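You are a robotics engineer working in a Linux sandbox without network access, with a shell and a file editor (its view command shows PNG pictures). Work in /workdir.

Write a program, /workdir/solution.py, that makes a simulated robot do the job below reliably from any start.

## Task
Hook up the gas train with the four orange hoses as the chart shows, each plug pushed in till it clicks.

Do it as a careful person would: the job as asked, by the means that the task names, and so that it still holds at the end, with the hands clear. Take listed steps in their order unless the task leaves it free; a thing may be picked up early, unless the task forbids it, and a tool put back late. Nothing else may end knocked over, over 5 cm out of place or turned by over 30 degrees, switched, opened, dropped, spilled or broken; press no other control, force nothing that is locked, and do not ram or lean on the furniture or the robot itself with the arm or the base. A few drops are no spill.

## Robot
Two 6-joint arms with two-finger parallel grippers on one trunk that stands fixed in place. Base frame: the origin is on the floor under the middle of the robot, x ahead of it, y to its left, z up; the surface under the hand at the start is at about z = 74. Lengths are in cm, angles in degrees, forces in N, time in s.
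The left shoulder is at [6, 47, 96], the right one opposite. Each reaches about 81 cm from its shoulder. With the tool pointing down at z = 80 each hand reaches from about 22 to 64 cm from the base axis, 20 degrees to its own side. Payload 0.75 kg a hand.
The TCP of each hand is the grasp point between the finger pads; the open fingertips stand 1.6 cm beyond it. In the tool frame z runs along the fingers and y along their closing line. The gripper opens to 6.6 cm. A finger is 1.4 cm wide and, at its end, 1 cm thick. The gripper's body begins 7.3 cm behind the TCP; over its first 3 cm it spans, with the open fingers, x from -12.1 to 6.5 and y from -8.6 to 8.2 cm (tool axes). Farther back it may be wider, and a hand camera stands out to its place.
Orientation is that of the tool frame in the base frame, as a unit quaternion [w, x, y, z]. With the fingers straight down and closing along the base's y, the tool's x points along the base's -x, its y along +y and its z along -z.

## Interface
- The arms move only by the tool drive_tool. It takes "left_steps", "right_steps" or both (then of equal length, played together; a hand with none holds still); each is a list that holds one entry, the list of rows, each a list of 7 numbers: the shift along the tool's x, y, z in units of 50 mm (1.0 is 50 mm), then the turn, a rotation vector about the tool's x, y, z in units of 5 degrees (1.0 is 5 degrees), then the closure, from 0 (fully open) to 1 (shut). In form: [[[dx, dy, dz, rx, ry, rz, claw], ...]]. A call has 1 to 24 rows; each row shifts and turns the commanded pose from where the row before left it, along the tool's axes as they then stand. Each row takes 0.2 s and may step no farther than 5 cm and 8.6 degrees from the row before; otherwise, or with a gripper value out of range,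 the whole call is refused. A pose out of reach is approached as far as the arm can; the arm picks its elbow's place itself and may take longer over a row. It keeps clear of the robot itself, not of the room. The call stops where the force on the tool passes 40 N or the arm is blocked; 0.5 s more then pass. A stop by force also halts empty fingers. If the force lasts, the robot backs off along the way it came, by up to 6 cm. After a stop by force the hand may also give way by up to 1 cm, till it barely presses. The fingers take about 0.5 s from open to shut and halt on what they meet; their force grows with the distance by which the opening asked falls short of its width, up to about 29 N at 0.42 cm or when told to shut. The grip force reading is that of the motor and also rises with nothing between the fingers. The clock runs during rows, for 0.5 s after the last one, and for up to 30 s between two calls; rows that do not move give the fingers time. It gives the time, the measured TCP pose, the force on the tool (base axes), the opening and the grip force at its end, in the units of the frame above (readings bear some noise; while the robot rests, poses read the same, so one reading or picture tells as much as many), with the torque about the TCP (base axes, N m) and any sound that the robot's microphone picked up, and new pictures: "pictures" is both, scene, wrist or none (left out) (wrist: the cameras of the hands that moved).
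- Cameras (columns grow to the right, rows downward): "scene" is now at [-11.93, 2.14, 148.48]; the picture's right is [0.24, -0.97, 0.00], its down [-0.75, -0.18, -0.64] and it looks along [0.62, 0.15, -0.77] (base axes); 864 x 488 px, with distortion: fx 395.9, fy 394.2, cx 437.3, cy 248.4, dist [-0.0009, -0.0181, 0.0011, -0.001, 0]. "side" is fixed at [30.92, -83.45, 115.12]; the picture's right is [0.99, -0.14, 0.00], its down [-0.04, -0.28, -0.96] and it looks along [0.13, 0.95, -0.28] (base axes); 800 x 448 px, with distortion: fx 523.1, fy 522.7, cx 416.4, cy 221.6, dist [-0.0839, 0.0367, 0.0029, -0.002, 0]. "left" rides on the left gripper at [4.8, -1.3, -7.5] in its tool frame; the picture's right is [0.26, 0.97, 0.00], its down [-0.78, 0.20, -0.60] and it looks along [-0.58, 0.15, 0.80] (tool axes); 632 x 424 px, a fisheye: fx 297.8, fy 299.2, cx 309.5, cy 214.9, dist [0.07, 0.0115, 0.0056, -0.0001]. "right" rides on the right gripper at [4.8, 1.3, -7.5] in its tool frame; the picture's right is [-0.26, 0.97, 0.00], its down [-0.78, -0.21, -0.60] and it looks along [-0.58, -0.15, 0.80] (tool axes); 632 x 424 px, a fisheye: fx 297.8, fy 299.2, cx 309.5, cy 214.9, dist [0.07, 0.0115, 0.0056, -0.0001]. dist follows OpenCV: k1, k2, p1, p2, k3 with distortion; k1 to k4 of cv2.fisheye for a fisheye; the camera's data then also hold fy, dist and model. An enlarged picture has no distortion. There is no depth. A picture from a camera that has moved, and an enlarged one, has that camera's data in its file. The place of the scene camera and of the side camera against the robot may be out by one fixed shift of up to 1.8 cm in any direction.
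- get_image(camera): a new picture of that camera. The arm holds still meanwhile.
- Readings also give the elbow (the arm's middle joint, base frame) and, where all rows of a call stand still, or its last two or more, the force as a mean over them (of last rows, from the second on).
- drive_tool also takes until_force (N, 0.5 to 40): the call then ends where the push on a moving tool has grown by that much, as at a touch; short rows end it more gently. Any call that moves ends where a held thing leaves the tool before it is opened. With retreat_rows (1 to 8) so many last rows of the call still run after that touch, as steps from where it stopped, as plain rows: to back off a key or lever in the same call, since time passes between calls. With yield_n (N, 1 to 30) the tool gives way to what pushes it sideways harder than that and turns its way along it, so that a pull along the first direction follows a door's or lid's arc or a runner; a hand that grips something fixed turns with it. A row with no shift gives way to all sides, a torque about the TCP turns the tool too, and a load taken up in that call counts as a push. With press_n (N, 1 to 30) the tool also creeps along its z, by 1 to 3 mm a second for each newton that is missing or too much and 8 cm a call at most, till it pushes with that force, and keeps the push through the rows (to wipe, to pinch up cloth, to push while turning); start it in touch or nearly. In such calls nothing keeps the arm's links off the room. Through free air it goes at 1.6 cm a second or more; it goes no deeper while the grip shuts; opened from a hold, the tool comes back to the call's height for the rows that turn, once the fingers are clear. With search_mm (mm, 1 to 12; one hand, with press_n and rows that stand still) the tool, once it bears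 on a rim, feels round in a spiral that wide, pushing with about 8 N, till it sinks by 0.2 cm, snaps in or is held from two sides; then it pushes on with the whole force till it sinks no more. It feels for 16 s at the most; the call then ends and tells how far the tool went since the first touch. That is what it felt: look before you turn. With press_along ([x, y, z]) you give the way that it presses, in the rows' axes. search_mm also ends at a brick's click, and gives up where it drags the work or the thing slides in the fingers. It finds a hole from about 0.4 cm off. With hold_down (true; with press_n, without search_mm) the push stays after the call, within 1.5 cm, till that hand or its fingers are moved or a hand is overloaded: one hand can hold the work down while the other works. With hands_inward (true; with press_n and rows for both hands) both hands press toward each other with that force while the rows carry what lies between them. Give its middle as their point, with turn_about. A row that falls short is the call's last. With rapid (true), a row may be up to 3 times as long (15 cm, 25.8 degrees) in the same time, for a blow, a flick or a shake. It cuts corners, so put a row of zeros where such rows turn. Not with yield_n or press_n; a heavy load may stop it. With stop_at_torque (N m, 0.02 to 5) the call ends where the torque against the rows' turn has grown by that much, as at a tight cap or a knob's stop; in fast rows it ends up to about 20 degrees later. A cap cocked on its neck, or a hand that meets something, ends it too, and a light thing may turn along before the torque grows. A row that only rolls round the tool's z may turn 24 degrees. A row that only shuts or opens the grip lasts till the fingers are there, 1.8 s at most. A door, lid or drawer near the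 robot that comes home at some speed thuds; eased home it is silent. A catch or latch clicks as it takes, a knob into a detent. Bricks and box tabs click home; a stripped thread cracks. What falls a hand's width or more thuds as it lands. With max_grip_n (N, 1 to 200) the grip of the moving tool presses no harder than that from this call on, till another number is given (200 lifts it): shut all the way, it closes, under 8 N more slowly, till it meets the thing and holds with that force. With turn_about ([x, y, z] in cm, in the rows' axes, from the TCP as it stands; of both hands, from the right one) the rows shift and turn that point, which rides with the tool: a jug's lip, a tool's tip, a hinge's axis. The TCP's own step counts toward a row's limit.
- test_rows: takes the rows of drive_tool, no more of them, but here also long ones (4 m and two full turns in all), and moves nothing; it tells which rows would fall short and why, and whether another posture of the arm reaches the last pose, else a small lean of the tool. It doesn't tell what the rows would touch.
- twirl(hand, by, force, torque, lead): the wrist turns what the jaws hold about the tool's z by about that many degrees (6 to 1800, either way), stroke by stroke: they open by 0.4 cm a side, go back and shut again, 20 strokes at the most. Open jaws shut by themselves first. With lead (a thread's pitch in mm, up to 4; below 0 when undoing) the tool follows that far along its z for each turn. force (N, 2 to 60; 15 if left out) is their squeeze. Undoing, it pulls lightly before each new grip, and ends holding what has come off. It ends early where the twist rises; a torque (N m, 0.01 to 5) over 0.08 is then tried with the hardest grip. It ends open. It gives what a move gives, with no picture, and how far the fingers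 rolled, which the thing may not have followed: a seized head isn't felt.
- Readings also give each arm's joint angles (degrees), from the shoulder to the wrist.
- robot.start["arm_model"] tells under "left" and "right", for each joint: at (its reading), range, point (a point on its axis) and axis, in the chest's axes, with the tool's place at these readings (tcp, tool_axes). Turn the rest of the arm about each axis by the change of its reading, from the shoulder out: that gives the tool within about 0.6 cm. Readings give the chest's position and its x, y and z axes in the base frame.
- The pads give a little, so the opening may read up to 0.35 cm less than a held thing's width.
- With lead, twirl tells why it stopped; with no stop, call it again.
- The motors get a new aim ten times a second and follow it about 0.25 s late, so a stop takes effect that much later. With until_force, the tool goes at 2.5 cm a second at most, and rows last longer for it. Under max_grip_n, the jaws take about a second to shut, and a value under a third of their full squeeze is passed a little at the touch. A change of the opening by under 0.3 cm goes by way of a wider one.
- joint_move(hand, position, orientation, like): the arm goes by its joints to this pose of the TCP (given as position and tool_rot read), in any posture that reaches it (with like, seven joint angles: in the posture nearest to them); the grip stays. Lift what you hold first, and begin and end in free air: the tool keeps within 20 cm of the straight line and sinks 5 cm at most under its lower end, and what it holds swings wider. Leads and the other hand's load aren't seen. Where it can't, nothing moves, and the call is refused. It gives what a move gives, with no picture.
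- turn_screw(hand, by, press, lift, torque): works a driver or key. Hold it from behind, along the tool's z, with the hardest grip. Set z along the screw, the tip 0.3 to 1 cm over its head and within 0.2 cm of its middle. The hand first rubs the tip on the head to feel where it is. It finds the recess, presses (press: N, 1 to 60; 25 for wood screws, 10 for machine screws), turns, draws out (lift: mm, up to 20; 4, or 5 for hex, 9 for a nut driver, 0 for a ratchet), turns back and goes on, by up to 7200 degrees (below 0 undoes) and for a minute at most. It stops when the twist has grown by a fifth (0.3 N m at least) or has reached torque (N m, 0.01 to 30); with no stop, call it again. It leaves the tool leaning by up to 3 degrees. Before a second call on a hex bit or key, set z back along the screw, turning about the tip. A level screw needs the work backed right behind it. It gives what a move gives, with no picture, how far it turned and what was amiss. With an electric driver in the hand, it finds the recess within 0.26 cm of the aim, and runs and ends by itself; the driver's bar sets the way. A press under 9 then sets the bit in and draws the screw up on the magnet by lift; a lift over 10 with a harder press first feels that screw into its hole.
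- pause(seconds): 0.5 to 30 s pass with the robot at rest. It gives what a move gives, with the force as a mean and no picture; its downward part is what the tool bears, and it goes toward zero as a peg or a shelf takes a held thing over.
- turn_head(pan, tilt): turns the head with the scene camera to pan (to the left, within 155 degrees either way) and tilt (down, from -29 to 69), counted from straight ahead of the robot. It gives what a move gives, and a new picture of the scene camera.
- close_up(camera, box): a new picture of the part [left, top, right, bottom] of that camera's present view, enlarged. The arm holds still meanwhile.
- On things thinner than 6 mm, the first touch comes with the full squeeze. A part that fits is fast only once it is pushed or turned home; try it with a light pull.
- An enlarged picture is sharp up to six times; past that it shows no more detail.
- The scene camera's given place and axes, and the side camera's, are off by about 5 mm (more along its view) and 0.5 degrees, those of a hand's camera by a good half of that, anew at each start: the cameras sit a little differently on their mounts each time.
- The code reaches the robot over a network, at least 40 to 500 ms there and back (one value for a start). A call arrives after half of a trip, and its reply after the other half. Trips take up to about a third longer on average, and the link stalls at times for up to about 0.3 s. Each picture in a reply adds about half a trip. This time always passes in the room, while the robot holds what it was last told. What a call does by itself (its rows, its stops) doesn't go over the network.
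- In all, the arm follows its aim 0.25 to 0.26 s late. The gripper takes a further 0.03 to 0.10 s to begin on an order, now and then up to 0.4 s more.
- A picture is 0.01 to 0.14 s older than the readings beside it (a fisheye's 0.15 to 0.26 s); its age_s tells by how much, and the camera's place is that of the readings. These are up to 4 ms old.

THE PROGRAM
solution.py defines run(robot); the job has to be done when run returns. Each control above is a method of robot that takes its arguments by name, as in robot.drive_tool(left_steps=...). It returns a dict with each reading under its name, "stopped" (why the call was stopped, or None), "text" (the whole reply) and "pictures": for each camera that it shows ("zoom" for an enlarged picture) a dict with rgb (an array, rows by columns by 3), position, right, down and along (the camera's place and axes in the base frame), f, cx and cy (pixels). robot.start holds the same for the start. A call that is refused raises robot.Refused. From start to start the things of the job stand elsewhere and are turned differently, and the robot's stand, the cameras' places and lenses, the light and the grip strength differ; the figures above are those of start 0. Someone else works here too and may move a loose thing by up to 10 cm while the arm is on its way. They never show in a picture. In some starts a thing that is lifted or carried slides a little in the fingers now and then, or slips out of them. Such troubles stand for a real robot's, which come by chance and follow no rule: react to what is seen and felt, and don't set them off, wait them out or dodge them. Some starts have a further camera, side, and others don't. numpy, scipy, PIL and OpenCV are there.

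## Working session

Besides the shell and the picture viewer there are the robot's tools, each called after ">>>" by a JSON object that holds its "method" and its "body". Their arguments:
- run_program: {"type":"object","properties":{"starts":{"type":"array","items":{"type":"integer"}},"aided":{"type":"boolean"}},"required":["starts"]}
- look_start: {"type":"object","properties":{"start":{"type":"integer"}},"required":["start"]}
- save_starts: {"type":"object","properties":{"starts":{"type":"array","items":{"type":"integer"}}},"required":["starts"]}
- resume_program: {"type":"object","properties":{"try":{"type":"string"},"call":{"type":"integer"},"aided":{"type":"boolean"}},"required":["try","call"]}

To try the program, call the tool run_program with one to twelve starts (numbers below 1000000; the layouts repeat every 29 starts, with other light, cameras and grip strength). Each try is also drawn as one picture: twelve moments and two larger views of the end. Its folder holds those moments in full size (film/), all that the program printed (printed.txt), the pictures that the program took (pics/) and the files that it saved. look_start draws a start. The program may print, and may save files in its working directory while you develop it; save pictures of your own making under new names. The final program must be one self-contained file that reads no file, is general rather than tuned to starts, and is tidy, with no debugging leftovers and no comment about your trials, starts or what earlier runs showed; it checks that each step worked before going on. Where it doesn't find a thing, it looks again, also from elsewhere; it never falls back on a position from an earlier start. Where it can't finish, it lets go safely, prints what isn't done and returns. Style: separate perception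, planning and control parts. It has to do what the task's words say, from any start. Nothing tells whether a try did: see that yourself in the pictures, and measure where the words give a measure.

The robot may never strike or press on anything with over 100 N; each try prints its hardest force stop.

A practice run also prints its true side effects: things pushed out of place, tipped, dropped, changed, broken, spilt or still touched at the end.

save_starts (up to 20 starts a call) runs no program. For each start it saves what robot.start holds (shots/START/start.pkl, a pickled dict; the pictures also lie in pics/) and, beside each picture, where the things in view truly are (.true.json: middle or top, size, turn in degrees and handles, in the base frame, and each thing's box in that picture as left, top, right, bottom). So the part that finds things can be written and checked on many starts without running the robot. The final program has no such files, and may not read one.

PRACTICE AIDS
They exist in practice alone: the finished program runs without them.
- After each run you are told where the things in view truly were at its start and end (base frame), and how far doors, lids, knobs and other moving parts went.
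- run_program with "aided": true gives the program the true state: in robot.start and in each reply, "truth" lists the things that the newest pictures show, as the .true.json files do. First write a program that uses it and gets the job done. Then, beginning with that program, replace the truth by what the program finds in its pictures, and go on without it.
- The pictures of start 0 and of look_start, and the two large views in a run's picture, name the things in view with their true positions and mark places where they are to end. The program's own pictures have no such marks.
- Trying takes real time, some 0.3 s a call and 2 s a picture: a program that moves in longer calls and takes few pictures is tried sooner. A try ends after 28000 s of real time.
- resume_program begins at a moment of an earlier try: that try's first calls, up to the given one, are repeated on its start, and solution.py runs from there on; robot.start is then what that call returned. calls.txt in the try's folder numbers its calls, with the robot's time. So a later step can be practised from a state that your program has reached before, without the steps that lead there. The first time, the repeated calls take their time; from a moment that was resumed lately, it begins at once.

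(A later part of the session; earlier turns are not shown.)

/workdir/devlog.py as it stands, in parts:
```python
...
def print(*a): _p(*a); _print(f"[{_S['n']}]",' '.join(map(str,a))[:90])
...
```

>>> {"method": "run_program", "body": {"starts": [400,401,402,403,404,405,406,407,408,409,410,411]}}

```text
start 400: the program ran to its end; ended at 1143 s after 505 calls; force stops 1, the hardest at 46 N; side effects: none; picture: runs/049_start400/film.png
truly, at the start (base frame, cm): orange hose middle [37.1, 18.2, 75.0]; hose plug middle [27.7, 30.5, 74.8], turned -141.0 degrees; hose plug middle [46.0, 5.5, 74.8], turned -147.0 degrees; orange hose middle [39.7, 20.9, 74.5]; hose plug middle [42.1, 36.2, 74.8], turned 171.0 degrees; hose plug middle [37.7, 5.6, 74.9], turned 173.0 degrees; orange hose middle [38.4, 9.1, 74.4]; hose plug middle [32.6, 23.4, 74.7], turned -158.0 degrees; hose plug middle [44.0, -5.4, 74.7], turned -160.0 degrees; orange hose middle [30.9, 18.0, 74.4]; hose plug middle [30.0, 33.5, 74.8], turned -177.0 degrees; hose plug middle [31.9, 2.5, 74.7], turned -176.0 degrees; ampoule case middle [38.5, 57.0, 74.9], turned -10.0 degrees
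truly, at the end (base frame, cm): orange hose middle [52.4, 20.7, 98.7]; hose plug middle [52.6, 27.0, 90.8], turned -4.0 degrees; hose plug middle [52.5, 15.0, 90.8], turned -63.0 degrees; orange hose middle [52.1, -5.5, 99.0]; hose plug middle [52.5, -1.0, 90.8], turned 72.0 degrees; hose plug middle [52.5, -10.0, 90.8], turned 14.0 degrees; orange hose middle [51.7, 28.9, 98.6]; hose plug middle [52.5, 36.0, 90.8], turned 29.0 degrees; hose plug middle [52.5, 22.9, 90.8], turned -85.0 degrees; orange hose middle [52.1, 7.1, 99.0]; hose plug middle [52.5, 2.9, 91.0], turned 172.0 degrees; hose plug middle [52.5, 11.0, 90.8], turned -116.0 degrees; ampoule case middle [38.5, 57.0, 74.9], turned -10.0 degrees; pressure plate middle [50.0, -46.0, 75.1], turned -90.0 degrees; brown mailer right inner wall middle [39.8, 66.3, 74.1], turned to 0.0 degrees (shut 90.0, open 0.0); brown mailer right wall top middle [39.8, 69.5, 74.1], turned to 0.0 degrees (shut 90.0, open 0.0)
truly, parts that move: brown mailer right inner wall turns from 90 (shut) to 0 (open) degrees: 0 at the start, 0 to 0 on the way, 0 at the end; brown mailer right wall top turns from 90 (shut) to 0 (open) degrees: 0 at the start, 0 to 0 on the way, 0 at the end; brown mailer right front ear turns from 90 (shut) to 0 (open) degrees: -0 at the start, -0 to -0 on the way, -0 at the end
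Setback: a pose was out of reach
Setback: stopped in row 4 (left hand): the force on the tool passed its limit at 46 N (the readings are from after the stop); the commanded pose is now the measured one

start 401: the program ran to its end; ended at 960 s after 432 calls; force stops 0; side effects: none; picture: runs/049_start401/film.png
truly, at the start (base frame, cm): orange hose middle [41.7, 1.2, 74.4]; hose plug middle [39.5, 16.6, 74.7], turned -172.0 degrees; hose plug middle [44.0, -14.1, 74.7], turned -172.0 degrees; orange hose middle [40.4, -8.6, 74.4]; hose plug middle [39.3, 6.9, 74.7], turned -176.0 degrees; hose plug middle [41.5, -24.0, 74.7], turned -176.0 degrees; orange hose middle [36.5, -9.4, 74.4]; hose plug middle [34.9, 6.0, 74.7], turned -174.0 degrees; hose plug middle [38.4, -24.8, 74.7], turned -171.0 degrees; orange hose middle [34.3, -21.2, 74.4]; hose plug middle [28.3, -6.9, 74.7], turned -157.0 degrees; hose plug middle [40.5, -35.4, 74.7], turned -156.0 degrees
truly, at the end (base frame, cm): orange hose middle [52.3, 1.9, 98.7]; hose plug middle [52.4, 7.0, 90.8], turned -65.0 degrees; hose plug middle [52.5, -5.0, 90.8], turned 139.0 degrees; orange hose middle [52.0, -12.5, 99.1]; hose plug middle [52.4, -9.0, 90.8], turned 65.0 degrees; hose plug middle [52.5, -17.1, 90.8], turned -25.0 degrees; orange hose middle [52.5, 10.5, 98.6]; hose plug middle [52.5, 16.0, 90.8], turned -55.0 degrees; hose plug middle [52.5, 3.0, 90.8], turned 142.0 degrees; orange hose middle [51.9, -25.2, 99.0]; hose plug middle [52.4, -21.0, 90.9], turned 60.0 degrees; hose plug middle [52.5, -30.0, 90.9], turned -7.0 degrees; ampoule case middle [38.5, 37.0, 74.9], turned -10.0 degrees; brown mailer right front ear middle [31.6, 53.6, 74.1],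 turned to -0.0 degrees (shut 90.0, open 0.0); brown mailer right inner wall middle [39.8, 46.3, 74.1], turned to 0.0 degrees (shut 90.0, open 0.0); brown mailer right wall top middle [39.8, 49.5, 74.1], turned to 0.0 degrees (shut 90.0, open 0.0)
truly, parts that move: brown mailer right front ear turns from 90 (shut) to 0 (open) degrees: -0 at the start, -0 to -0 on the way, -0 at the end; brown mailer right inner wall turns from 90 (shut) to 0 (open) degrees: 0 at the start, 0 to 0 on the way, 0 at the end; brown mailer right wall top turns from 90 (shut) to 0 (open) degrees: 0 at the start, 0 to 0 on the way, 0 at the end; brown mailer right outer wall turns from 90 (shut) to 0 (open) degrees: -0 at the start, -0 to -0 on the way, -0 at the end; brown mailer right back ear turns from 90 (shut) to 0 (open) degrees: 0 at the start, 0 to 0 on the way, 0 at the end

start 402: the program ran to its end; ended at 1170 s after 534 calls; force stops 0; side effects: none; picture: runs/049_start402/film.png
truly, at the start (base frame, cm): orange hose middle [39.1, 18.5, 74.4]; hose plug middle [38.7, 33.9, 74.7], turned -178.0 degrees; hose plug middle [39.6, 3.0, 74.7], turned -178.0 degrees; orange hose middle [36.9, 12.1, 74.4]; hose plug middle [36.1, 27.6, 74.7], turned -177.0 degrees; hose plug middle [37.8, -3.4, 74.7], turned -177.0 degrees; orange hose middle [30.0, 15.1, 74.4]; hose plug middle [31.6, 30.5, 74.7], turned 174.0 degrees; hose plug middle [28.4, -0.3, 74.7], turned 174.0 degrees; orange hose middle [26.6, 4.2, 74.4]; hose plug middle [27.7, 19.7, 74.7], turned 176.0 degrees; hose plug middle [25.5, -11.2, 74.7], turned 176.0 degrees
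truly, at the end (base frame, cm): orange hose middle [47.1, 24.5, 98.7]; hose plug middle [47.5, 31.0, 90.9], turned -12.0 degrees; hose plug middle [47.5, 18.0, 90.8], turned -76.0 degrees; orange hose middle [46.8, -10.4, 99.0]; hose plug middle [47.4, -6.0, 90.8], turned 109.0 degrees; hose plug middle [47.5, -15.0, 90.8], turned -14.0 degrees; orange hose middle [47.2, 2.7, 99.0]; hose plug middle [47.4, 6.0, 90.8], turned 31.0 degrees; hose plug middle [47.6, -2.0, 90.9], turned 116.0 degrees; orange hose middle [47.3, 15.7, 98.8]; hose plug middle [47.5, 22.0, 90.9], turned -117.0 degrees; hose plug middle [47.4, 10.0, 90.9], turned -11.0 degrees; ampoule case middle [33.5, 52.0, 74.9], turned -10.0 degrees; pressure plate middle [45.0, -51.0, 75.1], turned -90.0 degrees; brown mailer right inner wall middle [34.7, 61.3, 74.1], turned to 0.0 degrees (shut 90.0, open 0.0); brown mailer right wall top middle [34.7, 64.5, 74.1], turned to 0.0 degrees (shut 90.0, open 0.0)
truly, parts that move: brown mailer right inner wall turns from 90 (shut) to 0 (open) degrees: 0 at the start, 0 to 0 on the way, 0 at the end; brown mailer right wall top turns from 90 (shut) to 0 (open) degrees: 0 at the start, 0 to 0 on the way, 0 at the end; brown mailer right outer wall turns from 90 (shut) to 0 (open) degrees: -0 at the start, -0 to -0 on the way, -0 at the end
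The hanging plug was badly gripped.

start 403: the program ran to its end; ended at 1347 s after 595 calls; force stops 0; side effects: none; picture: runs/049_start403/film.png
truly, at the start (base frame, cm): orange hose middle [43.7, 10.3, 74.4]; hose plug middle [44.2, 25.8, 74.7], turned 178.0 degrees; hose plug middle [43.2, -5.2, 74.7], turned 177.0 degrees; orange hose middle [43.2, 4.6, 74.8]; hose plug middle [40.1, 19.8, 74.8], turned -169.0 degrees; hose plug middle [46.2, -10.6, 74.8], turned -169.0 degrees; orange hose middle [38.3, -11.1, 74.4]; hose plug middle [35.4, 4.1, 74.7], turned -170.0 degrees; hose plug middle [41.8, -26.2, 74.7], turned -165.0 degrees; orange hose middle [32.8, -10.2, 74.4]; hose plug middle [29.5, 4.9, 74.7], turned -168.0 degrees; hose plug middle [36.1, -25.4, 74.7], turned -168.0 degrees; ampoule case middle [38.5, 47.0, 74.9], turned -10.0 degrees
truly, at the end (base frame, cm): orange hose middle [51.7, 19.4, 98.7]; hose plug middle [52.5, 26.0, 90.8], turned 26.0 degrees; hose plug middle [52.5, 13.0, 90.8], turned -106.0 degrees; orange hose middle [51.9, -15.4, 99.1]; hose plug middle [52.5, -11.0, 90.8], turned 129.0 degrees; hose plug middle [52.6, -20.0, 90.9], turned -9.0 degrees; orange hose middle [51.9, 11.0, 98.9]; hose plug middle [52.5, 17.0, 90.8], turned 22.0 degrees; hose plug middle [52.4, 5.0, 90.9], turned -129.0 degrees; orange hose middle [52.1, -3.1, 99.0]; hose plug middle [52.4, -7.0, 90.8], turned 127.0 degrees; hose plug middle [52.5, 1.0, 90.8], turned 105.0 degrees; ampoule case middle [38.5, 47.0, 74.9], turned -10.0 degrees; brown mailer right inner wall middle [39.8, 56.3, 74.1], turned to 0.0 degrees (shut 90.0, open 0.0); brown mailer right wall top middle [39.8, 59.5, 74.1], turned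 to 0.0 degrees (shut 90.0, open 0.0); brown mailer right front ear middle [31.6, 63.6, 74.1], turned to -0.0 degrees (shut 90.0, open 0.0)
truly, parts that move: brown mailer right inner wall turns from 90 (shut) to 0 (open) degrees: 0 at the start, 0 to 0 on the way, 0 at the end; brown mailer right wall top turns from 90 (shut) to 0 (open) degrees: 0 at the start, 0 to 0 on the way, 0 at the end; brown mailer right front ear turns from 90 (shut) to 0 (open) degrees: -0 at the start, -0 to -0 on the way, -0 at the end
The hanging plug was badly gripped.

start 404: the program ran to its end; ended at 891 s after 388 calls; force stops 0; side effects: gt hose1 a on the floor; gt hose1 b is still touched; picture: runs/049_start404/film.png
truly, at the start (base frame, cm): orange hose middle [44.2, 22.0, 74.4]; hose plug middle [41.7, 37.3, 74.7], turned -170.0 degrees; hose plug middle [46.4, 6.6, 74.7], turned -172.0 degrees; orange hose middle [40.3, 10.0, 74.8]; hose plug middle [35.3, 24.7, 74.8], turned -150.0 degrees; hose plug middle [43.6, -5.1, 74.7], turned -169.0 degrees; orange hose middle [36.5, 13.4, 74.4]; hose plug middle [36.5, 28.9, 74.7], turned 180.0 degrees; hose plug middle [36.6, -2.1, 74.7], turned -180.0 degrees; orange hose middle [29.5, -0.3, 74.4]; hose plug middle [30.1, 15.2, 74.7], turned 178.0 degrees; hose plug middle [29.0, -15.8, 74.7], turned 178.0 degrees
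truly, at the end (base frame, cm): orange hose middle [52.2, -5.0, 98.9]; hose plug middle [52.4, -1.0, 90.8], turned 12.0 degrees; hose plug middle [52.6, -10.0, 90.8], turned 122.0 degrees; orange hose middle [2.3, -18.4, 9.5]; hose plug middle [-5.4, -29.0, 1.4], turned 90.0 degrees; hose plug middle [10.9, -7.2, 15.0], turned 122.0 degrees; orange hose middle [51.8, 20.8, 98.8]; hose plug middle [52.5, 27.0, 90.8], turned 5.0 degrees; hose plug middle [52.4, 15.0, 90.8], turned -86.0 degrees; orange hose middle [51.8, 7.3, 99.1]; hose plug middle [52.4, 11.0, 90.9], turned 111.0 degrees; hose plug middle [52.5, 3.0, 90.8], turned -23.0 degrees; ampoule case middle [38.5, 57.0, 74.9], turned -10.0 degrees; pressure plate middle [50.0, -46.0, 75.1], turned -90.0 degrees; brown mailer right inner wall middle [39.8, 66.3, 74.1], turned to 0.0 degrees (shut 90.0, open 0.0); brown mailer right wall top middle [39.8, 69.5, 74.1], turned to 0.0 degrees (shut 90.0, open 0.0)
truly, parts that move: brown mailer right inner wall turns from 90 (shut) to 0 (open) degrees: 0 at the start, 0 to 0 on the way, 0 at the end; brown mailer right wall top turns from 90 (shut) to 0 (open) degrees: 0 at the start, 0 to 0 on the way, 0 at the end; brown mailer right front ear turns from 90 (shut) to 0 (open) degrees: -0 at the start, -0 to -0 on the way, -0 at the end
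Setback: stopped in row 9 (right hand): the held thing left the tool; the commanded pose is now the measured one
Setback: no hose lies within reach
Setback: no hose lies within reach
Setback: no hose lies within reach
Not done: the blue port of the gas in is not joined to the white port of the trap.

start 405: the program ran to its end; ended at 968 s after 461 calls; force stops 0; side effects: none; picture: runs/049_start405/film.png
truly, at the start (base frame, cm): orange hose middle [42.3, 12.6, 74.4]; hose plug middle [39.9, 27.9, 74.7], turned -171.0 degrees; hose plug middle [44.7, -2.7, 74.7], turned -171.0 degrees; orange hose middle [42.5, -4.5, 74.4]; hose plug middle [40.2, 10.9, 74.7], turned -172.0 degrees; hose plug middle [44.8, -19.8, 74.7], turned -172.0 degrees; orange hose middle [35.3, -3.2, 74.4]; hose plug middle [35.0, 12.3, 74.7], turned -179.0 degrees; hose plug middle [35.6, -18.7, 74.7], turned -179.0 degrees; orange hose middle [30.4, 3.7, 74.4]; hose plug middle [28.9, 19.2, 74.7], turned -174.0 degrees; hose plug middle [32.0, -11.7, 74.7], turned -174.0 degrees; ampoule case middle [38.5, 47.0, 74.9], turned -10.0 degrees
truly, at the end (base frame, cm): orange hose middle [52.3, -14.9, 98.9]; hose plug middle [52.5, -11.0, 90.8], turned 8.0 degrees; hose plug middle [52.6, -20.1, 90.9], turned 118.0 degrees; orange hose middle [52.2, 19.0, 98.6]; hose plug middle [52.5, 26.0, 90.8], turned -111.0 degrees; hose plug middle [52.5, 13.0, 90.8], turned 3.0 degrees; orange hose middle [52.1, 10.7, 98.8]; hose plug middle [52.5, 17.0, 90.8], turned -10.0 degrees; hose plug middle [52.5, 5.0, 90.8], turned -91.0 degrees; orange hose middle [52.1, -3.7, 99.0]; hose plug middle [52.5, 1.0, 90.8], turned -111.0 degrees; hose plug middle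 [52.4, -7.0, 90.9], turned -3.0 degrees; ampoule case middle [38.5, 47.0, 74.9], turned -10.0 degrees; brown mailer right inner wall middle [39.8, 56.3, 74.1], turned to 0.0 degrees (shut 90.0, open 0.0); brown mailer right wall top middle [39.8, 59.5, 74.1], turned to 0.0 degrees (shut 90.0, open 0.0); brown mailer right front ear middle [31.6, 63.6, 74.1], turned to -0.0 degrees (shut 90.0, open 0.0)
truly, parts that move: brown mailer right inner wall turns from 90 (shut) to 0 (open) degrees: 0 at the start, 0 to 0 on the way, 0 at the end; brown mailer right wall top turns from 90 (shut) to 0 (open) degrees: 0 at the start, 0 to 0 on the way, 0 at the end; brown mailer right front ear turns from 90 (shut) to 0 (open) degrees: -0 at the start, -0 to -0 on the way, -0 at the end

start 406: the program ran to its end; ended at 1086 s after 447 calls; force stops 0; side effects: none; picture: runs/049_start406/film.png
truly, at the start (base frame, cm): orange hose middle [45.3, 0.4, 74.4]; hose plug middle [45.4, 15.9, 74.7], turned 180.0 degrees; hose plug middle [45.3, -15.1, 74.7], turned 180.0 degrees; orange hose middle [42.2, -7.0, 74.4]; hose plug middle [39.5, 8.3, 74.7], turned -170.0 degrees; hose plug middle [44.9, -22.2, 74.7], turned -170.0 degrees; orange hose middle [29.7, 0.0, 74.4]; hose plug middle [26.2, 15.1, 74.7], turned -170.0 degrees; hose plug middle [34.7, -14.5, 74.7], turned -157.0 degrees; orange hose middle [32.3, -9.2, 74.8]; hose plug middle [38.8, 4.8, 75.3], turned 158.0 degrees; hose plug middle [26.6, -23.7, 74.9], turned 159.0 degrees; ampoule case middle [38.5, 42.0, 74.9], turned -10.0 degrees
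truly, at the end (base frame, cm): orange hose middle [52.1, -21.0, 99.1]; hose plug middle [52.4, -16.0, 90.8], turned 122.0 degrees; hose plug middle [52.5, -25.1, 90.8], turned -67.0 degrees; orange hose middle [51.8, 14.6, 98.7]; hose plug middle [52.5, 21.0, 90.8], turned 62.0 degrees; hose plug middle [52.5, 8.0, 90.8], turned -13.0 degrees; orange hose middle [52.6, 6.9, 98.7]; hose plug middle [52.4, 12.0, 90.8], turned 12.0 degrees; hose plug middle [52.6, 0.0, 90.9], turned 128.0 degrees; orange hose middle [51.9, -7.7, 99.1]; hose plug middle [52.4, -4.0, 90.9], turned 83.0 degrees; hose plug middle [52.5, -12.0, 90.9], turned -14.0 degrees; ampoule case middle [38.5, 42.0, 74.9], turned -10.0 degrees; brown mailer right inner wall middle [39.7, 51.4, 74.1], turned to 0.0 degrees (shut 90.0, open 0.0); brown mailer right front ear middle [31.6, 58.7, 74.1], turned to -0.0 degrees (shut 90.0, open 0.0); brown mailer right wall top middle [39.7, 54.5, 74.1], turned to 0.0 degrees (shut 90.0, open 0.0)
truly, parts that move: brown mailer right inner wall turns from 90 (shut) to 0 (open) degrees: 0 at the start, 0 to 0 on the way, 0 at the end; brown mailer right front ear turns from 90 (shut) to 0 (open) degrees: -0 at the start, -0 to -0 on the way, -0 at the end; brown mailer right wall top turns from 90 (shut) to 0 (open) degrees: 0 at the start, 0 to 0 on the way, 0 at the end; brown mailer right outer wall turns from 90 (shut) to 0 (open) degrees: -0 at the start, -0 to -0 on the way, -0 at the end
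The hanging plug was badly gripped.
Setback: the fingers did not close well on one hose
Setback: stopped in row 5 (left hand): the held thing left the tool; the commanded pose is now the measured one
The hanging plug was badly gripped.

start 407: the program ran to its end; ended at 963 s after 447 calls; force stops 0; side effects: none; picture: runs/049_start407/film.png
truly, at the start (base frame, cm): orange hose middle [43.3, 5.5, 74.4]; hose plug middle [43.1, 20.9, 74.7], turned -178.0 degrees; hose plug middle [42.9, -10.0, 74.7], turned 178.0 degrees; orange hose middle [36.3, 6.2, 74.9]; hose plug middle [36.9, 21.6, 74.7], turned -1.0 degrees; hose plug middle [34.1, -9.1, 74.7], turned -10.0 degrees; orange hose middle [38.9, -7.3, 74.8]; hose plug middle [34.6, 7.6, 74.8], turned 21.0 degrees; hose plug middle [42.9, -22.3, 74.8], turned 16.0 degrees; orange hose middle [36.7, -7.4, 74.8]; hose plug middle [42.4, 6.8, 74.8], turned -14.0 degrees; hose plug middle [27.8, -19.9, 74.7], turned -40.0 degrees; ampoule case middle [38.5, 47.0, 74.9], turned -10.0 degrees
truly, at the end (base frame, cm): orange hose middle [51.9, 19.1, 98.7]; hose plug middle [52.5, 26.0, 90.9], turned 2.0 degrees; hose plug middle [52.5, 13.0, 90.8], turned -94.0 degrees; orange hose middle [52.0, -3.0, 99.1]; hose plug middle [52.4, 1.0, 90.8], turned 62.0 degrees; hose plug middle [52.5, -7.0, 90.8], turned 13.0 degrees; orange hose middle [52.6, -14.4, 98.9]; hose plug middle [52.5, -10.9, 90.8], turned -56.0 degrees; hose plug middle [52.5, -20.0, 90.8], turned 120.0 degrees; orange hose middle [52.5, 10.4, 98.7]; hose plug middle [52.6, 17.0, 90.8], turned -112.0 degrees; hose plug middle [52.4, 5.0, 90.9], turned 44.0 degrees; ampoule case middle [38.5, 47.0, 74.9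], turned -10.0 degrees; brown mailer right inner wall middle [39.8, 56.3, 74.1], turned to 0.0 degrees (shut 90.0, open 0.0); brown mailer right wall top middle [39.8, 59.5, 74.1], turned to 0.0 degrees (shut 90.0, open 0.0); brown mailer right front ear middle [31.6, 63.6, 74.1], turned to -0.0 degrees (shut 90.0, open 0.0)
truly, parts that move: brown mailer right inner wall turns from 90 (shut) to 0 (open) degrees: 0 at the start, 0 to 0 on the way, 0 at the end; brown mailer right wall top turns from 90 (shut) to 0 (open) degrees: 0 at the start, 0 to 0 on the way, 0 at the end; brown mailer right front ear turns from 90 (shut) to 0 (open) degrees: -0 at the start, -0 to -0 on the way, -0 at the end
The hanging plug was missed.
The hanging plug was missed.
The hanging plug was badly gripped.

start 408: the program ran to its end; ended at 1290 s after 506 calls; force stops 0; side effects: none; picture: runs/049_start408/film.png
truly, at the start (base frame, cm): orange hose middle [35.3, -11.6, 74.7]; hose plug middle [37.3, 3.8, 74.8], turned 175.0 degrees; hose plug middle [32.8, -26.9, 74.8], turned 170.0 degrees; orange hose middle [30.0, -3.1, 74.9]; hose plug middle [31.3, 12.3, 74.8], turned 177.0 degrees; hose plug middle [27.3, -18.3, 74.8], turned 162.0 degrees; orange hose middle [34.6, -21.3, 74.4]; hose plug middle [28.8, -6.9, 74.7], turned -157.0 degrees; hose plug middle [40.2, -35.8, 74.7], turned -159.0 degrees; orange hose middle [28.1, -14.2, 74.4]; hose plug middle [25.8, 1.1, 74.7], turned -171.0 degrees; hose plug middle [30.5, -29.5, 74.7], turned -171.0 degrees; ampoule case middle [33.5, 37.0, 74.9], turned -10.0 degrees
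truly, at the end (base frame, cm): orange hose middle [47.4, -24.8, 98.9]; hose plug middle [47.5, -21.0, 90.8], turned 61.0 degrees; hose plug middle [47.6, -30.0, 90.9], turned 109.0 degrees; orange hose middle [47.1, 9.6, 98.7]; hose plug middle [47.4, 16.0, 90.9], turned 59.0 degrees; hose plug middle [47.5, 3.0, 90.8], turned -2.0 degrees; orange hose middle [46.5, 0.9, 98.8]; hose plug middle [47.4, -5.0, 90.9], turned 108.0 degrees; hose plug middle [47.5, 7.0, 90.9], turned -177.0 degrees; orange hose middle [47.1, -12.6, 99.1]; hose plug middle [47.5, -9.0, 90.8], turned 67.0 degrees; hose plug middle [47.5, -17.0, 90.8], turned -28.0 degrees; ampoule case middle [33.5, 37.0, 74.9], turned -10.0 degrees; brown mailer right inner wall middle [34.8, 46.3, 74.1], turned to 0.0 degrees (shut 90.0, open 0.0); brown mailer right wall top middle [34.8, 49.5, 74.1], turned to 0.0 degrees (shut 90.0, open 0.0); brown mailer right front ear middle [26.6, 53.6, 74.1], turned to -0.0 degrees (shut 90.0, open 0.0)
truly, parts that move: brown mailer right inner wall turns from 90 (shut) to 0 (open) degrees: 0 at the start, 0 to 0 on the way, 0 at the end; brown mailer right wall top turns from 90 (shut) to 0 (open) degrees: 0 at the start, 0 to 0 on the way, 0 at the end; brown mailer right front ear turns from 90 (shut) to 0 (open) degrees: -0 at the start, -0 to -0 on the way, -0 at the end; brown mailer right outer wall turns from 90 (shut) to 0 (open) degrees: -0 at the start, -0 to -0 on the way, -0 at the end
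The hanging plug was missed.
The hanging plug was missed.
Setback: the fingers did not close well on one hose

start 409: the program ran to its end; ended at 1234 s after 571 calls; force stops 0; side effects: none; picture: runs/049_start409/film.png
truly, at the start (base frame, cm): orange hose middle [44.3, 11.5, 74.4]; hose plug middle [45.2, 27.0, 74.7], turned 177.0 degrees; hose plug middle [43.4, -4.0, 74.7], turned 177.0 degrees; orange hose middle [39.1, 3.2, 74.4]; hose plug middle [39.0, 18.7, 74.7], turned -179.0 degrees; hose plug middle [39.4, -12.3, 74.7], turned -179.0 degrees; orange hose middle [34.0, 5.2, 74.4]; hose plug middle [33.3, 20.7, 74.7], turned -178.0 degrees; hose plug middle [34.6, -10.3, 74.7], turned -178.0 degrees; orange hose middle [28.5, 5.8, 74.4]; hose plug middle [29.2, 21.3, 74.7], turned 177.0 degrees; hose plug middle [27.9, -9.6, 74.7], turned 177.0 degrees; ampoule case middle [38.5, 47.0, 74.9], turned -10.0 degrees
truly, at the end (base frame, cm): orange hose middle [52.0, 19.0, 98.6]; hose plug middle [52.5, 26.0, 90.9], turned 1.0 degrees; hose plug middle [52.5, 13.0, 90.8], turned -76.0 degrees; orange hose middle [52.5, 10.4, 98.7]; hose plug middle [52.6, 17.1, 90.9], turned -117.0 degrees; hose plug middle [52.4, 5.0, 90.8], turned 21.0 degrees; orange hose middle [51.9, -3.4, 99.0]; hose plug middle [52.5, 1.1, 90.9], turned 0.0 degrees; hose plug middle [52.5, -7.0, 90.8], turned -89.0 degrees; orange hose middle [51.9, -15.2, 99.0]; hose plug middle [52.4, -11.0, 90.8], turned 64.0 degrees; hose plug middle [52.5, -20.1, 90.9], turned -3.0 degrees; ampoule case middle [38.5, 47.0, 74.9], turned -10.0 degrees; brown mailer right inner wall middle [39.8, 56.3, 74.1], turned to 0.0 degrees (shut 90.0, open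 0.0); brown mailer right wall top middle [39.8, 59.5, 74.1], turned to 0.0 degrees (shut 90.0, open 0.0); brown mailer right front ear middle [31.6, 63.6, 74.1], turned to -0.0 degrees (shut 90.0, open 0.0)
truly, parts that move: brown mailer right inner wall turns from 90 (shut) to 0 (open) degrees: 0 at the start, 0 to 0 on the way, 0 at the end; brown mailer right wall top turns from 90 (shut) to 0 (open) degrees: 0 at the start, 0 to 0 on the way, 0 at the end; brown mailer right front ear turns from 90 (shut) to 0 (open) degrees: -0 at the start, -0 to -0 on the way, -0 at the end
The hanging plug was badly gripped.

start 410: the program ran to its end; ended at 942 s after 425 calls; force stops 0; side effects: none; picture: runs/049_start410/film.png
truly, at the start (base frame, cm): orange hose middle [44.4, 10.8, 74.4]; hose plug middle [44.8, 26.3, 74.7], turned 178.0 degrees; hose plug middle [44.0, -4.7, 74.7], turned 178.0 degrees; orange hose middle [40.2, -1.4, 74.4]; hose plug middle [40.9, 14.1, 74.7], turned 178.0 degrees; hose plug middle [39.4, -16.9, 74.7], turned 177.0 degrees; orange hose middle [39.3, 6.9, 74.7]; hose plug middle [38.2, 22.4, 74.7], turned -179.0 degrees; hose plug middle [41.9, -8.3, 74.8], turned -166.0 degrees; orange hose middle [32.2, -2.8, 74.4]; hose plug middle [32.3, 12.7, 74.7], turned 180.0 degrees; hose plug middle [32.4, -18.3, 74.7], turned -179.0 degrees
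truly, at the end (base frame, cm): orange hose middle [52.0, 19.3, 98.7]; hose plug middle [52.5, 26.0, 90.9], turned -9.0 degrees; hose plug middle [52.5, 13.0, 90.8], turned -96.0 degrees; orange hose middle [52.7, 10.4, 98.7]; hose plug middle [52.6, 17.0, 90.8], turned -120.0 degrees; hose plug middle [52.4, 5.0, 90.8], turned 48.0 degrees; orange hose middle [52.4, -14.7, 98.9]; hose plug middle [52.5, -11.0, 90.8], turned 2.0 degrees; hose plug middle [52.6, -20.0, 90.8], turned 115.0 degrees; orange hose middle [52.4, -3.7, 98.9]; hose plug middle [52.6, 1.1, 90.8], turned -116.0 degrees; hose plug middle [52.4, -7.0, 90.8], turned -2.0 degrees; ampoule case middle [38.5, 47.0, 74.9], turned -10.0 degrees; brown mailer right inner wall middle [39.8, 56.3, 74.1], turned to 0.0 degrees (shut 90.0, open 0.0); brown mailer right wall top middle [39.8, 59.5, 74.1], turned to 0.0 degrees (shut 90.0, open 0.0); brown mailer right front ear middle [31.6, 63.6, 74.1], turned to -0.0 degrees (shut 90.0, open 0.0)
truly, parts that move: brown mailer right inner wall turns from 90 (shut) to 0 (open) degrees: 0 at the start, 0 to 0 on the way, 0 at the end; brown mailer right wall top turns from 90 (shut) to 0 (open) degrees: 0 at the start, 0 to 0 on the way, 0 at the end; brown mailer right front ear turns from 90 (shut) to 0 (open) degrees: -0 at the start, -0 to -0 on the way, -0 at the end

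start 411: the program ran to its end; ended at 957 s after 453 calls; force stops 0; side effects: none; picture: runs/049_start411/film.png
truly, at the start (base frame, cm): orange hose middle [38.9, -1.9, 74.4]; hose plug middle [38.0, 13.5, 74.7], turned -177.0 degrees; hose plug middle [39.7, -17.4, 74.7], turned -177.0 degrees; orange hose middle [35.5, -12.4, 74.4]; hose plug middle [35.1, 3.1, 74.7], turned -178.0 degrees; hose plug middle [36.1, -27.9, 74.7], turned -178.0 degrees; orange hose middle [26.8, -0.1, 74.4]; hose plug middle [23.7, 15.1, 74.7], turned -171.0 degrees; hose plug middle [31.4, -14.9, 74.7], turned -160.0 degrees; orange hose middle [29.6, -20.3, 74.4]; hose plug middle [24.9, -5.5, 74.7], turned -163.0 degrees; hose plug middle [34.7, -34.9, 74.7], turned -161.0 degrees; ampoule case middle [33.5, 37.0, 74.9], turned -10.0 degrees
truly, at the end (base frame, cm): orange hose middle [47.3, -24.9, 98.9]; hose plug middle [47.5, -21.0, 90.8], turned 60.0 degrees; hose plug middle [47.6, -30.0, 90.8], turned 110.0 degrees; orange hose middle [47.1, 9.8, 98.7]; hose plug middle [47.5, 16.0, 90.8], turned 100.0 degrees; hose plug middle [47.5, 3.0, 90.8], turned -19.0 degrees; orange hose middle [46.9, 0.9, 98.8]; hose plug middle [47.5, 7.0, 90.8], turned 5.0 degrees; hose plug middle [47.4, -5.0, 90.8], turned -56.0 degrees; orange hose middle [47.3, -13.4, 99.0]; hose plug middle [47.5, -9.0, 90.8], turned -114.0 degrees; hose plug middle [47.4, -17.0, 90.8], turned -3.0 degrees; ampoule case middle [33.5, 37.0, 74.9], turned -10.0 degrees; brown mailer right inner wall middle [34.8, 46.3, 74.1], turned to 0.0 degrees (shut 90.0, open 0.0); brown mailer right wall top middle [34.8, 49.5, 74.1], turned to 0.0 degrees (shut 90.0, open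 0.0); brown mailer right front ear middle [26.6, 53.6, 74.1], turned to -0.0 degrees (shut 90.0, open 0.0)
truly, parts that move: brown mailer right inner wall turns from 90 (shut) to 0 (open) degrees: 0 at the start, 0 to 0 on the way, 0 at the end; brown mailer right wall top turns from 90 (shut) to 0 (open) degrees: 0 at the start, 0 to 0 on the way, 0 at the end; brown mailer right front ear turns from 90 (shut) to 0 (open) degrees: -0 at the start, -0 to -0 on the way, -0 at the end; brown mailer right outer wall turns from 90 (shut) to 0 (open) degrees: -0 at the start, -0 to -0 on the way, -0 at the end
```

```bash
cd /workdir && cat src/*.py | diff - solution.py && echo "solution.py == src"; ls runs/049_start404 runs/049_start404/pics | head -40; cat runs/049_start404/printed.txt; grep -n "left the tool" runs/049_start404/calls.txt | head
```

```text
solution.py == src
runs/049_start404:
calls.txt
film
film.png
pics
printed.txt
solution.py

runs/049_start404/pics:
000_left.json
000_left.png
000_right.json
000_right.png
000_scene.json
000_scene.png
000_side.json
000_side.png
002_scene.json
002_scene.png
003_zoom.json
003_zoom.png
007_left.json
007_left.png
009_left.json
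009_left.png
012_left.json
012_left.png
014_left.json
014_left.png
030_zoom.json
030_zoom.png
033_zoom.json
033_zoom.png
035_zoom.json
035_zoom.png
038_zoom.json
038_zoom.png
046_zoom.json
046_zoom.png
049_zoom.json
Setback: stopped in row 9 (right hand): the held thing left the tool; the commanded pose is now the measured one
Setback: no hose lies within reach
Setback: no hose lies within reach
Setback: no hose lies within reach
Not done: the blue port of the gas in is not joined to the white port of the trap.
```

View /workdir/runs/049_start404/film.png

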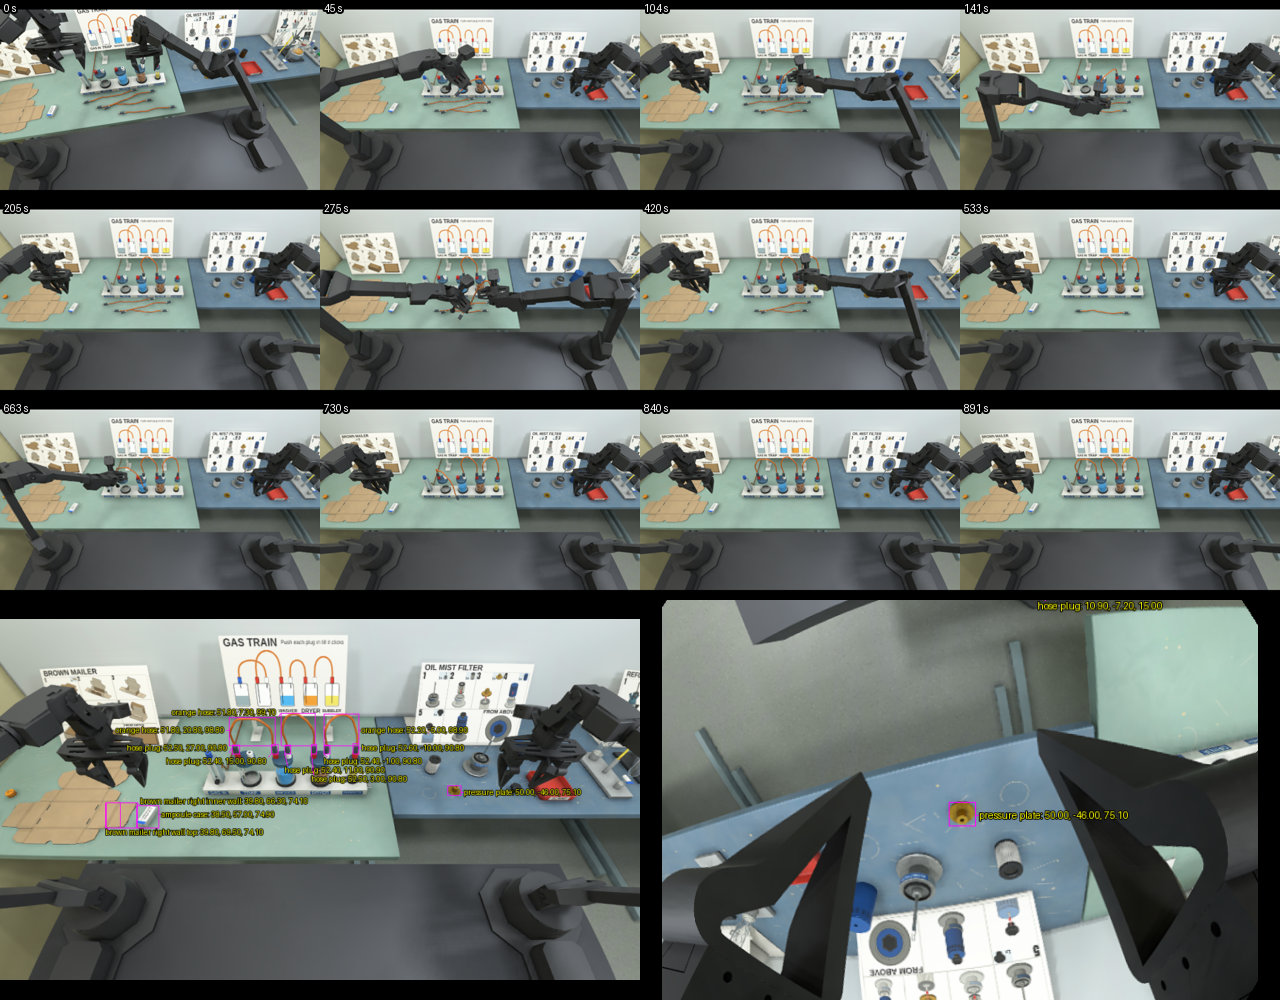

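```bash
cd /workdir && head -c 1500 runs/049_start404/calls.txt; echo ....; grep -n -i "stop\|left the\|thud" runs/049_start404/calls.txt | cut -c1-250 | head; ls runs/049_start404/pics | grep png | tr '\n' ' '; ls runs/049_start404/film
```

```text
1 4.5 s drive_tool
2 5.8 s turn_head
3 6.2 s close_up
4 20.1 s drive_tool
5 21.6 s drive_tool
6 21.9 s get_image
7 25.1 s drive_tool
8 25.4 s get_image
9 27.2 s drive_tool
10 27.5 s get_image
11 28.9 s drive_tool
12 29.2 s get_image
13 30.7 s drive_tool
14 31.9 s drive_tool
15 33.1 s drive_tool
16 34.2 s drive_tool
17 35.4 s drive_tool
18 37.1 s drive_tool
19 39.1 s drive_tool
20 44.7 s drive_tool
21 45.9 s drive_tool
22 51.7 s drive_tool
23 53.2 s drive_tool
24 53.4 s close_up
25 59.4 s drive_tool
26 59.6 s close_up
27 63.9 s drive_tool
28 64.2 s close_up
29 68.8 s drive_tool
30 69.1 s close_up
31 74.8 s drive_tool
32 76.3 s drive_tool
33 80.6 s drive_tool
34 83.5 s drive_tool
35 84.9 s drive_tool
36 85.1 s close_up
37 90.3 s drive_tool
38 90.5 s close_up
39 94.1 s drive_tool
40 96.5 s drive_tool
41 96.7 s close_up
42 101.1 s drive_tool
43 101.4 s close_up
44 104.3 s drive_tool
45 105.7 s drive_tool
46 106.9 s drive_tool
47 108.0 s drive_tool
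48 109.2 s drive_tool
49 110.4 s drive_tool
50 111.5 s drive_tool
51 112.7 s drive_tool
52 115.3 s drive_tool
53 116.8 s drive_tool
54 119.4 s drive_tool
55 125.5 s drive_tool
56 126.7 s turn_head
57 127.0 s close_up
58 133.7 s drive_tool
59 135.2 s drive_tool
60 135.4 s close_up
61 140.7 s drive_tool
62 141.0 s close_up
63 145.7 s drive_tool
64 145.9 s close_up
65 150.9 s drive_tool
66 151.1 s close_up
67 157.5 s drive_tool
68 158.8 s drive_tool
69 159.1 s close_up
70 165.2 s drive_tool
71 165.4 s close_up
72 169.4 s drive_tool
73 171.....
000_left.png 000_right.png 000_scene.png 000_side.png 002_scene.png 003_zoom.png 007_left.png 009_left.png 012_left.png 014_left.png 030_zoom.png 033_zoom.png 035_zoom.png 038_zoom.png 046_zoom.png 049_zoom.png 053_zoom.png 055_zoom.png 072_scene.png 073_zoom.png 077_zoom.png 079_zoom.png 082_zoom.png 085_zoom.png 088_zoom.png 091_zoom.png 095_zoom.png 097_zoom.png 115_scene.png 116_zoom.png 120_left.png 122_left.png 124_left.png 126_left.png 141_zoom.png 144_zoom.png 146_zoom.png 148_zoom.png 155_zoom.png 158_zoom.png 161_zoom.png 163_zoom.png 166_zoom.png 181_scene.png 182_zoom.png 185_zoom.png 187_zoom.png 190_zoom.png 192_zoom.png 195_zoom.png 198_zoom.png 201_zoom.png 203_zoom.png 205_zoom.png 212_zoom.png 214_zoom.png 227_scene.png 228_zoom.png 231_right.png 233_right.png 235_right.png 237_right.png 250_scene.png 251_zoom.png 254_right.png 256_right.png 258_right.png 260_right.png 280_scene.png 281_zoom.png 284_right.png 286_right.png 288_right.png 290_right.png 302_zoom.png 304_zoom.png 306_zoom.png 308_zoom.png 311_zoom.png 317_zoom.png 319_zoom.png 323_zoom.png 325_zoom.png 327_zoom.png 329_zoom.png 343_scene.png 344_zoom.png 347_zoom.png 349_zoom.png 351_zoom.png 353_zoom.png 366_scene.png 367_zoom.png 370_zoom.png 372_zoom.png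 374_zoom.png 376_zoom.png 379_zoom.png 382_zoom.png 385_zoom.png 387_zoom.png 389_zoom.png 403_scene.png 404_zoom.png 407_left.png 411_right.png 413_scene.png 414_zoom.png 417_left.png 421_right.png 423_scene.png 424_zoom.png 427_left.png 431_right.png 433_scene.png 434_zoom.png 00_0s.png
01_45s.png
02_104s.png
03_141s.png
04_205s.png
05_275s.png
06_420s.png
07_533s.png
08_663s.png
09_730s.png
10_840s.png
11_891s.png
```

```bash
cd /workdir && cat > /tmp/chk.py <<'E'
D={400:[(27,15),(-1,-10),(36,22.9),(2.9,11)],401:[(7,-5),(-9,-17.1),(16,3),(-21,-30)],402:[(31,18),(-6,-15),(6,-2),(22,10)],
403:[(26,13),(-11,-20),(17,5),(-7,1)],405:[(-11,-20.1),(26,13),(17,5),(1,-7)],406:[(-16,-25.1),(21,8),(12,0),(-4,-12)],
407:[(26,13),(1,-7),(-10.9,-20),(17,5)],408:[(-21,-30),(16,3),(-5,7),(-9,-17)],409:[(26,13),(17.1,5),(1.1,-7),(-11,-20.1)],
410:[(26,13),(17,5),(-11,-20),(1.1,-7)],411:[(-21,-30),(16,3),(7,-5),(-9,-17)]}
O=[0,9,13,21,25,33,37,46]
for k,v in D.items():
    top=max(max(p) for p in v)
    print(k,sorted(tuple(sorted(O.index(round(top-y)) for y in p)) for p in v)==[(0,2),(1,3),(4,5),(6,7)])
E
python3 /tmp/chk.py
```

```text
400 True
401 True
402 True
403 True
405 True
406 True
407 True
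408 True
409 True
410 True
411 True
```

```bash
cd /workdir && sed -n 185,255p runs/049_start404/calls.txt | tr '\n' ';'; python3 - <<'E'
from PIL import Image, ImageDraw
names="228_zoom 231_right 233_right 235_right 237_right 251_zoom 254_right 256_right 258_right 260_right 281_zoom 284_right".split()
W,H=500,340
im=Image.new("RGB",(W*3,H*4))
for i,n in enumerate(names):
    a=Image.open(f"runs/049_start404/pics/{n}.png").convert("RGB"); a.thumbnail((W,H)); ImageDraw.Draw(a).text((4,4),n,fill=(255,255,0)); im.paste(a,(i%3*W,i//3*H))
im.save("v/a404.png")
E
```

```text
185 420.6 s drive_tool;186 421.7 s drive_tool;187 423.9 s drive_tool;188 425.8 s drive_tool;189 428.4 s drive_tool;190 434.2 s drive_tool;191 435.4 s turn_head;192 435.8 s close_up;193 443.9 s drive_tool;194 445.4 s drive_tool;195 445.7 s get_image;196 448.6 s drive_tool;197 448.8 s get_image;198 450.9 s drive_tool;199 451.1 s get_image;200 452.6 s drive_tool;201 452.8 s get_image;202 454.3 s drive_tool;203 455.4 s drive_tool;204 456.6 s drive_tool;205 457.7 s drive_tool;206 458.9 s drive_tool;207 460.6 s drive_tool;208 462.6 s drive_tool;209 467.1 s drive_tool;210 469.4 s drive_tool;211 472.0 s drive_tool;212 478.0 s drive_tool;213 479.3 s turn_head;214 479.7 s close_up;215 489.8 s drive_tool;216 491.4 s drive_tool;217 491.6 s get_image;218 494.9 s drive_tool;219 495.2 s get_image;220 497.1 s drive_tool;221 497.3 s get_image;222 498.8 s drive_tool;223 499.0 s get_image;224 500.6 s drive_tool;225 501.8 s drive_tool;226 502.9 s drive_tool;227 504.0 s drive_tool;228 505.2 s drive_tool;229 506.9 s drive_tool;230 508.9 s drive_tool;231 514.1 s drive_tool;232 517.4 s drive_tool;233 518.8 s drive_tool;234 520.3 s drive_tool;235 523.2 s drive_tool;236 524.1 s joint_move;237 525.7 s drive_tool;238 527.2 s drive_tool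;239 531.2 s drive_tool;240 532.2 s joint_move;241 533.5 s turn_head;242 533.8 s close_up;243 542.8 s drive_tool;244 544.3 s drive_tool;245 544.5 s get_image;246 547.6 s drive_tool;247 547.9 s get_image;248 549.8 s drive_tool;249 550.1 s get_image;250 551.5 s drive_tool;251 551.8 s get_image;252 553.3 s drive_tool;253 554.4 s drive_tool;254 555.6 s drive_tool;255 556.8 s drive_tool;
```

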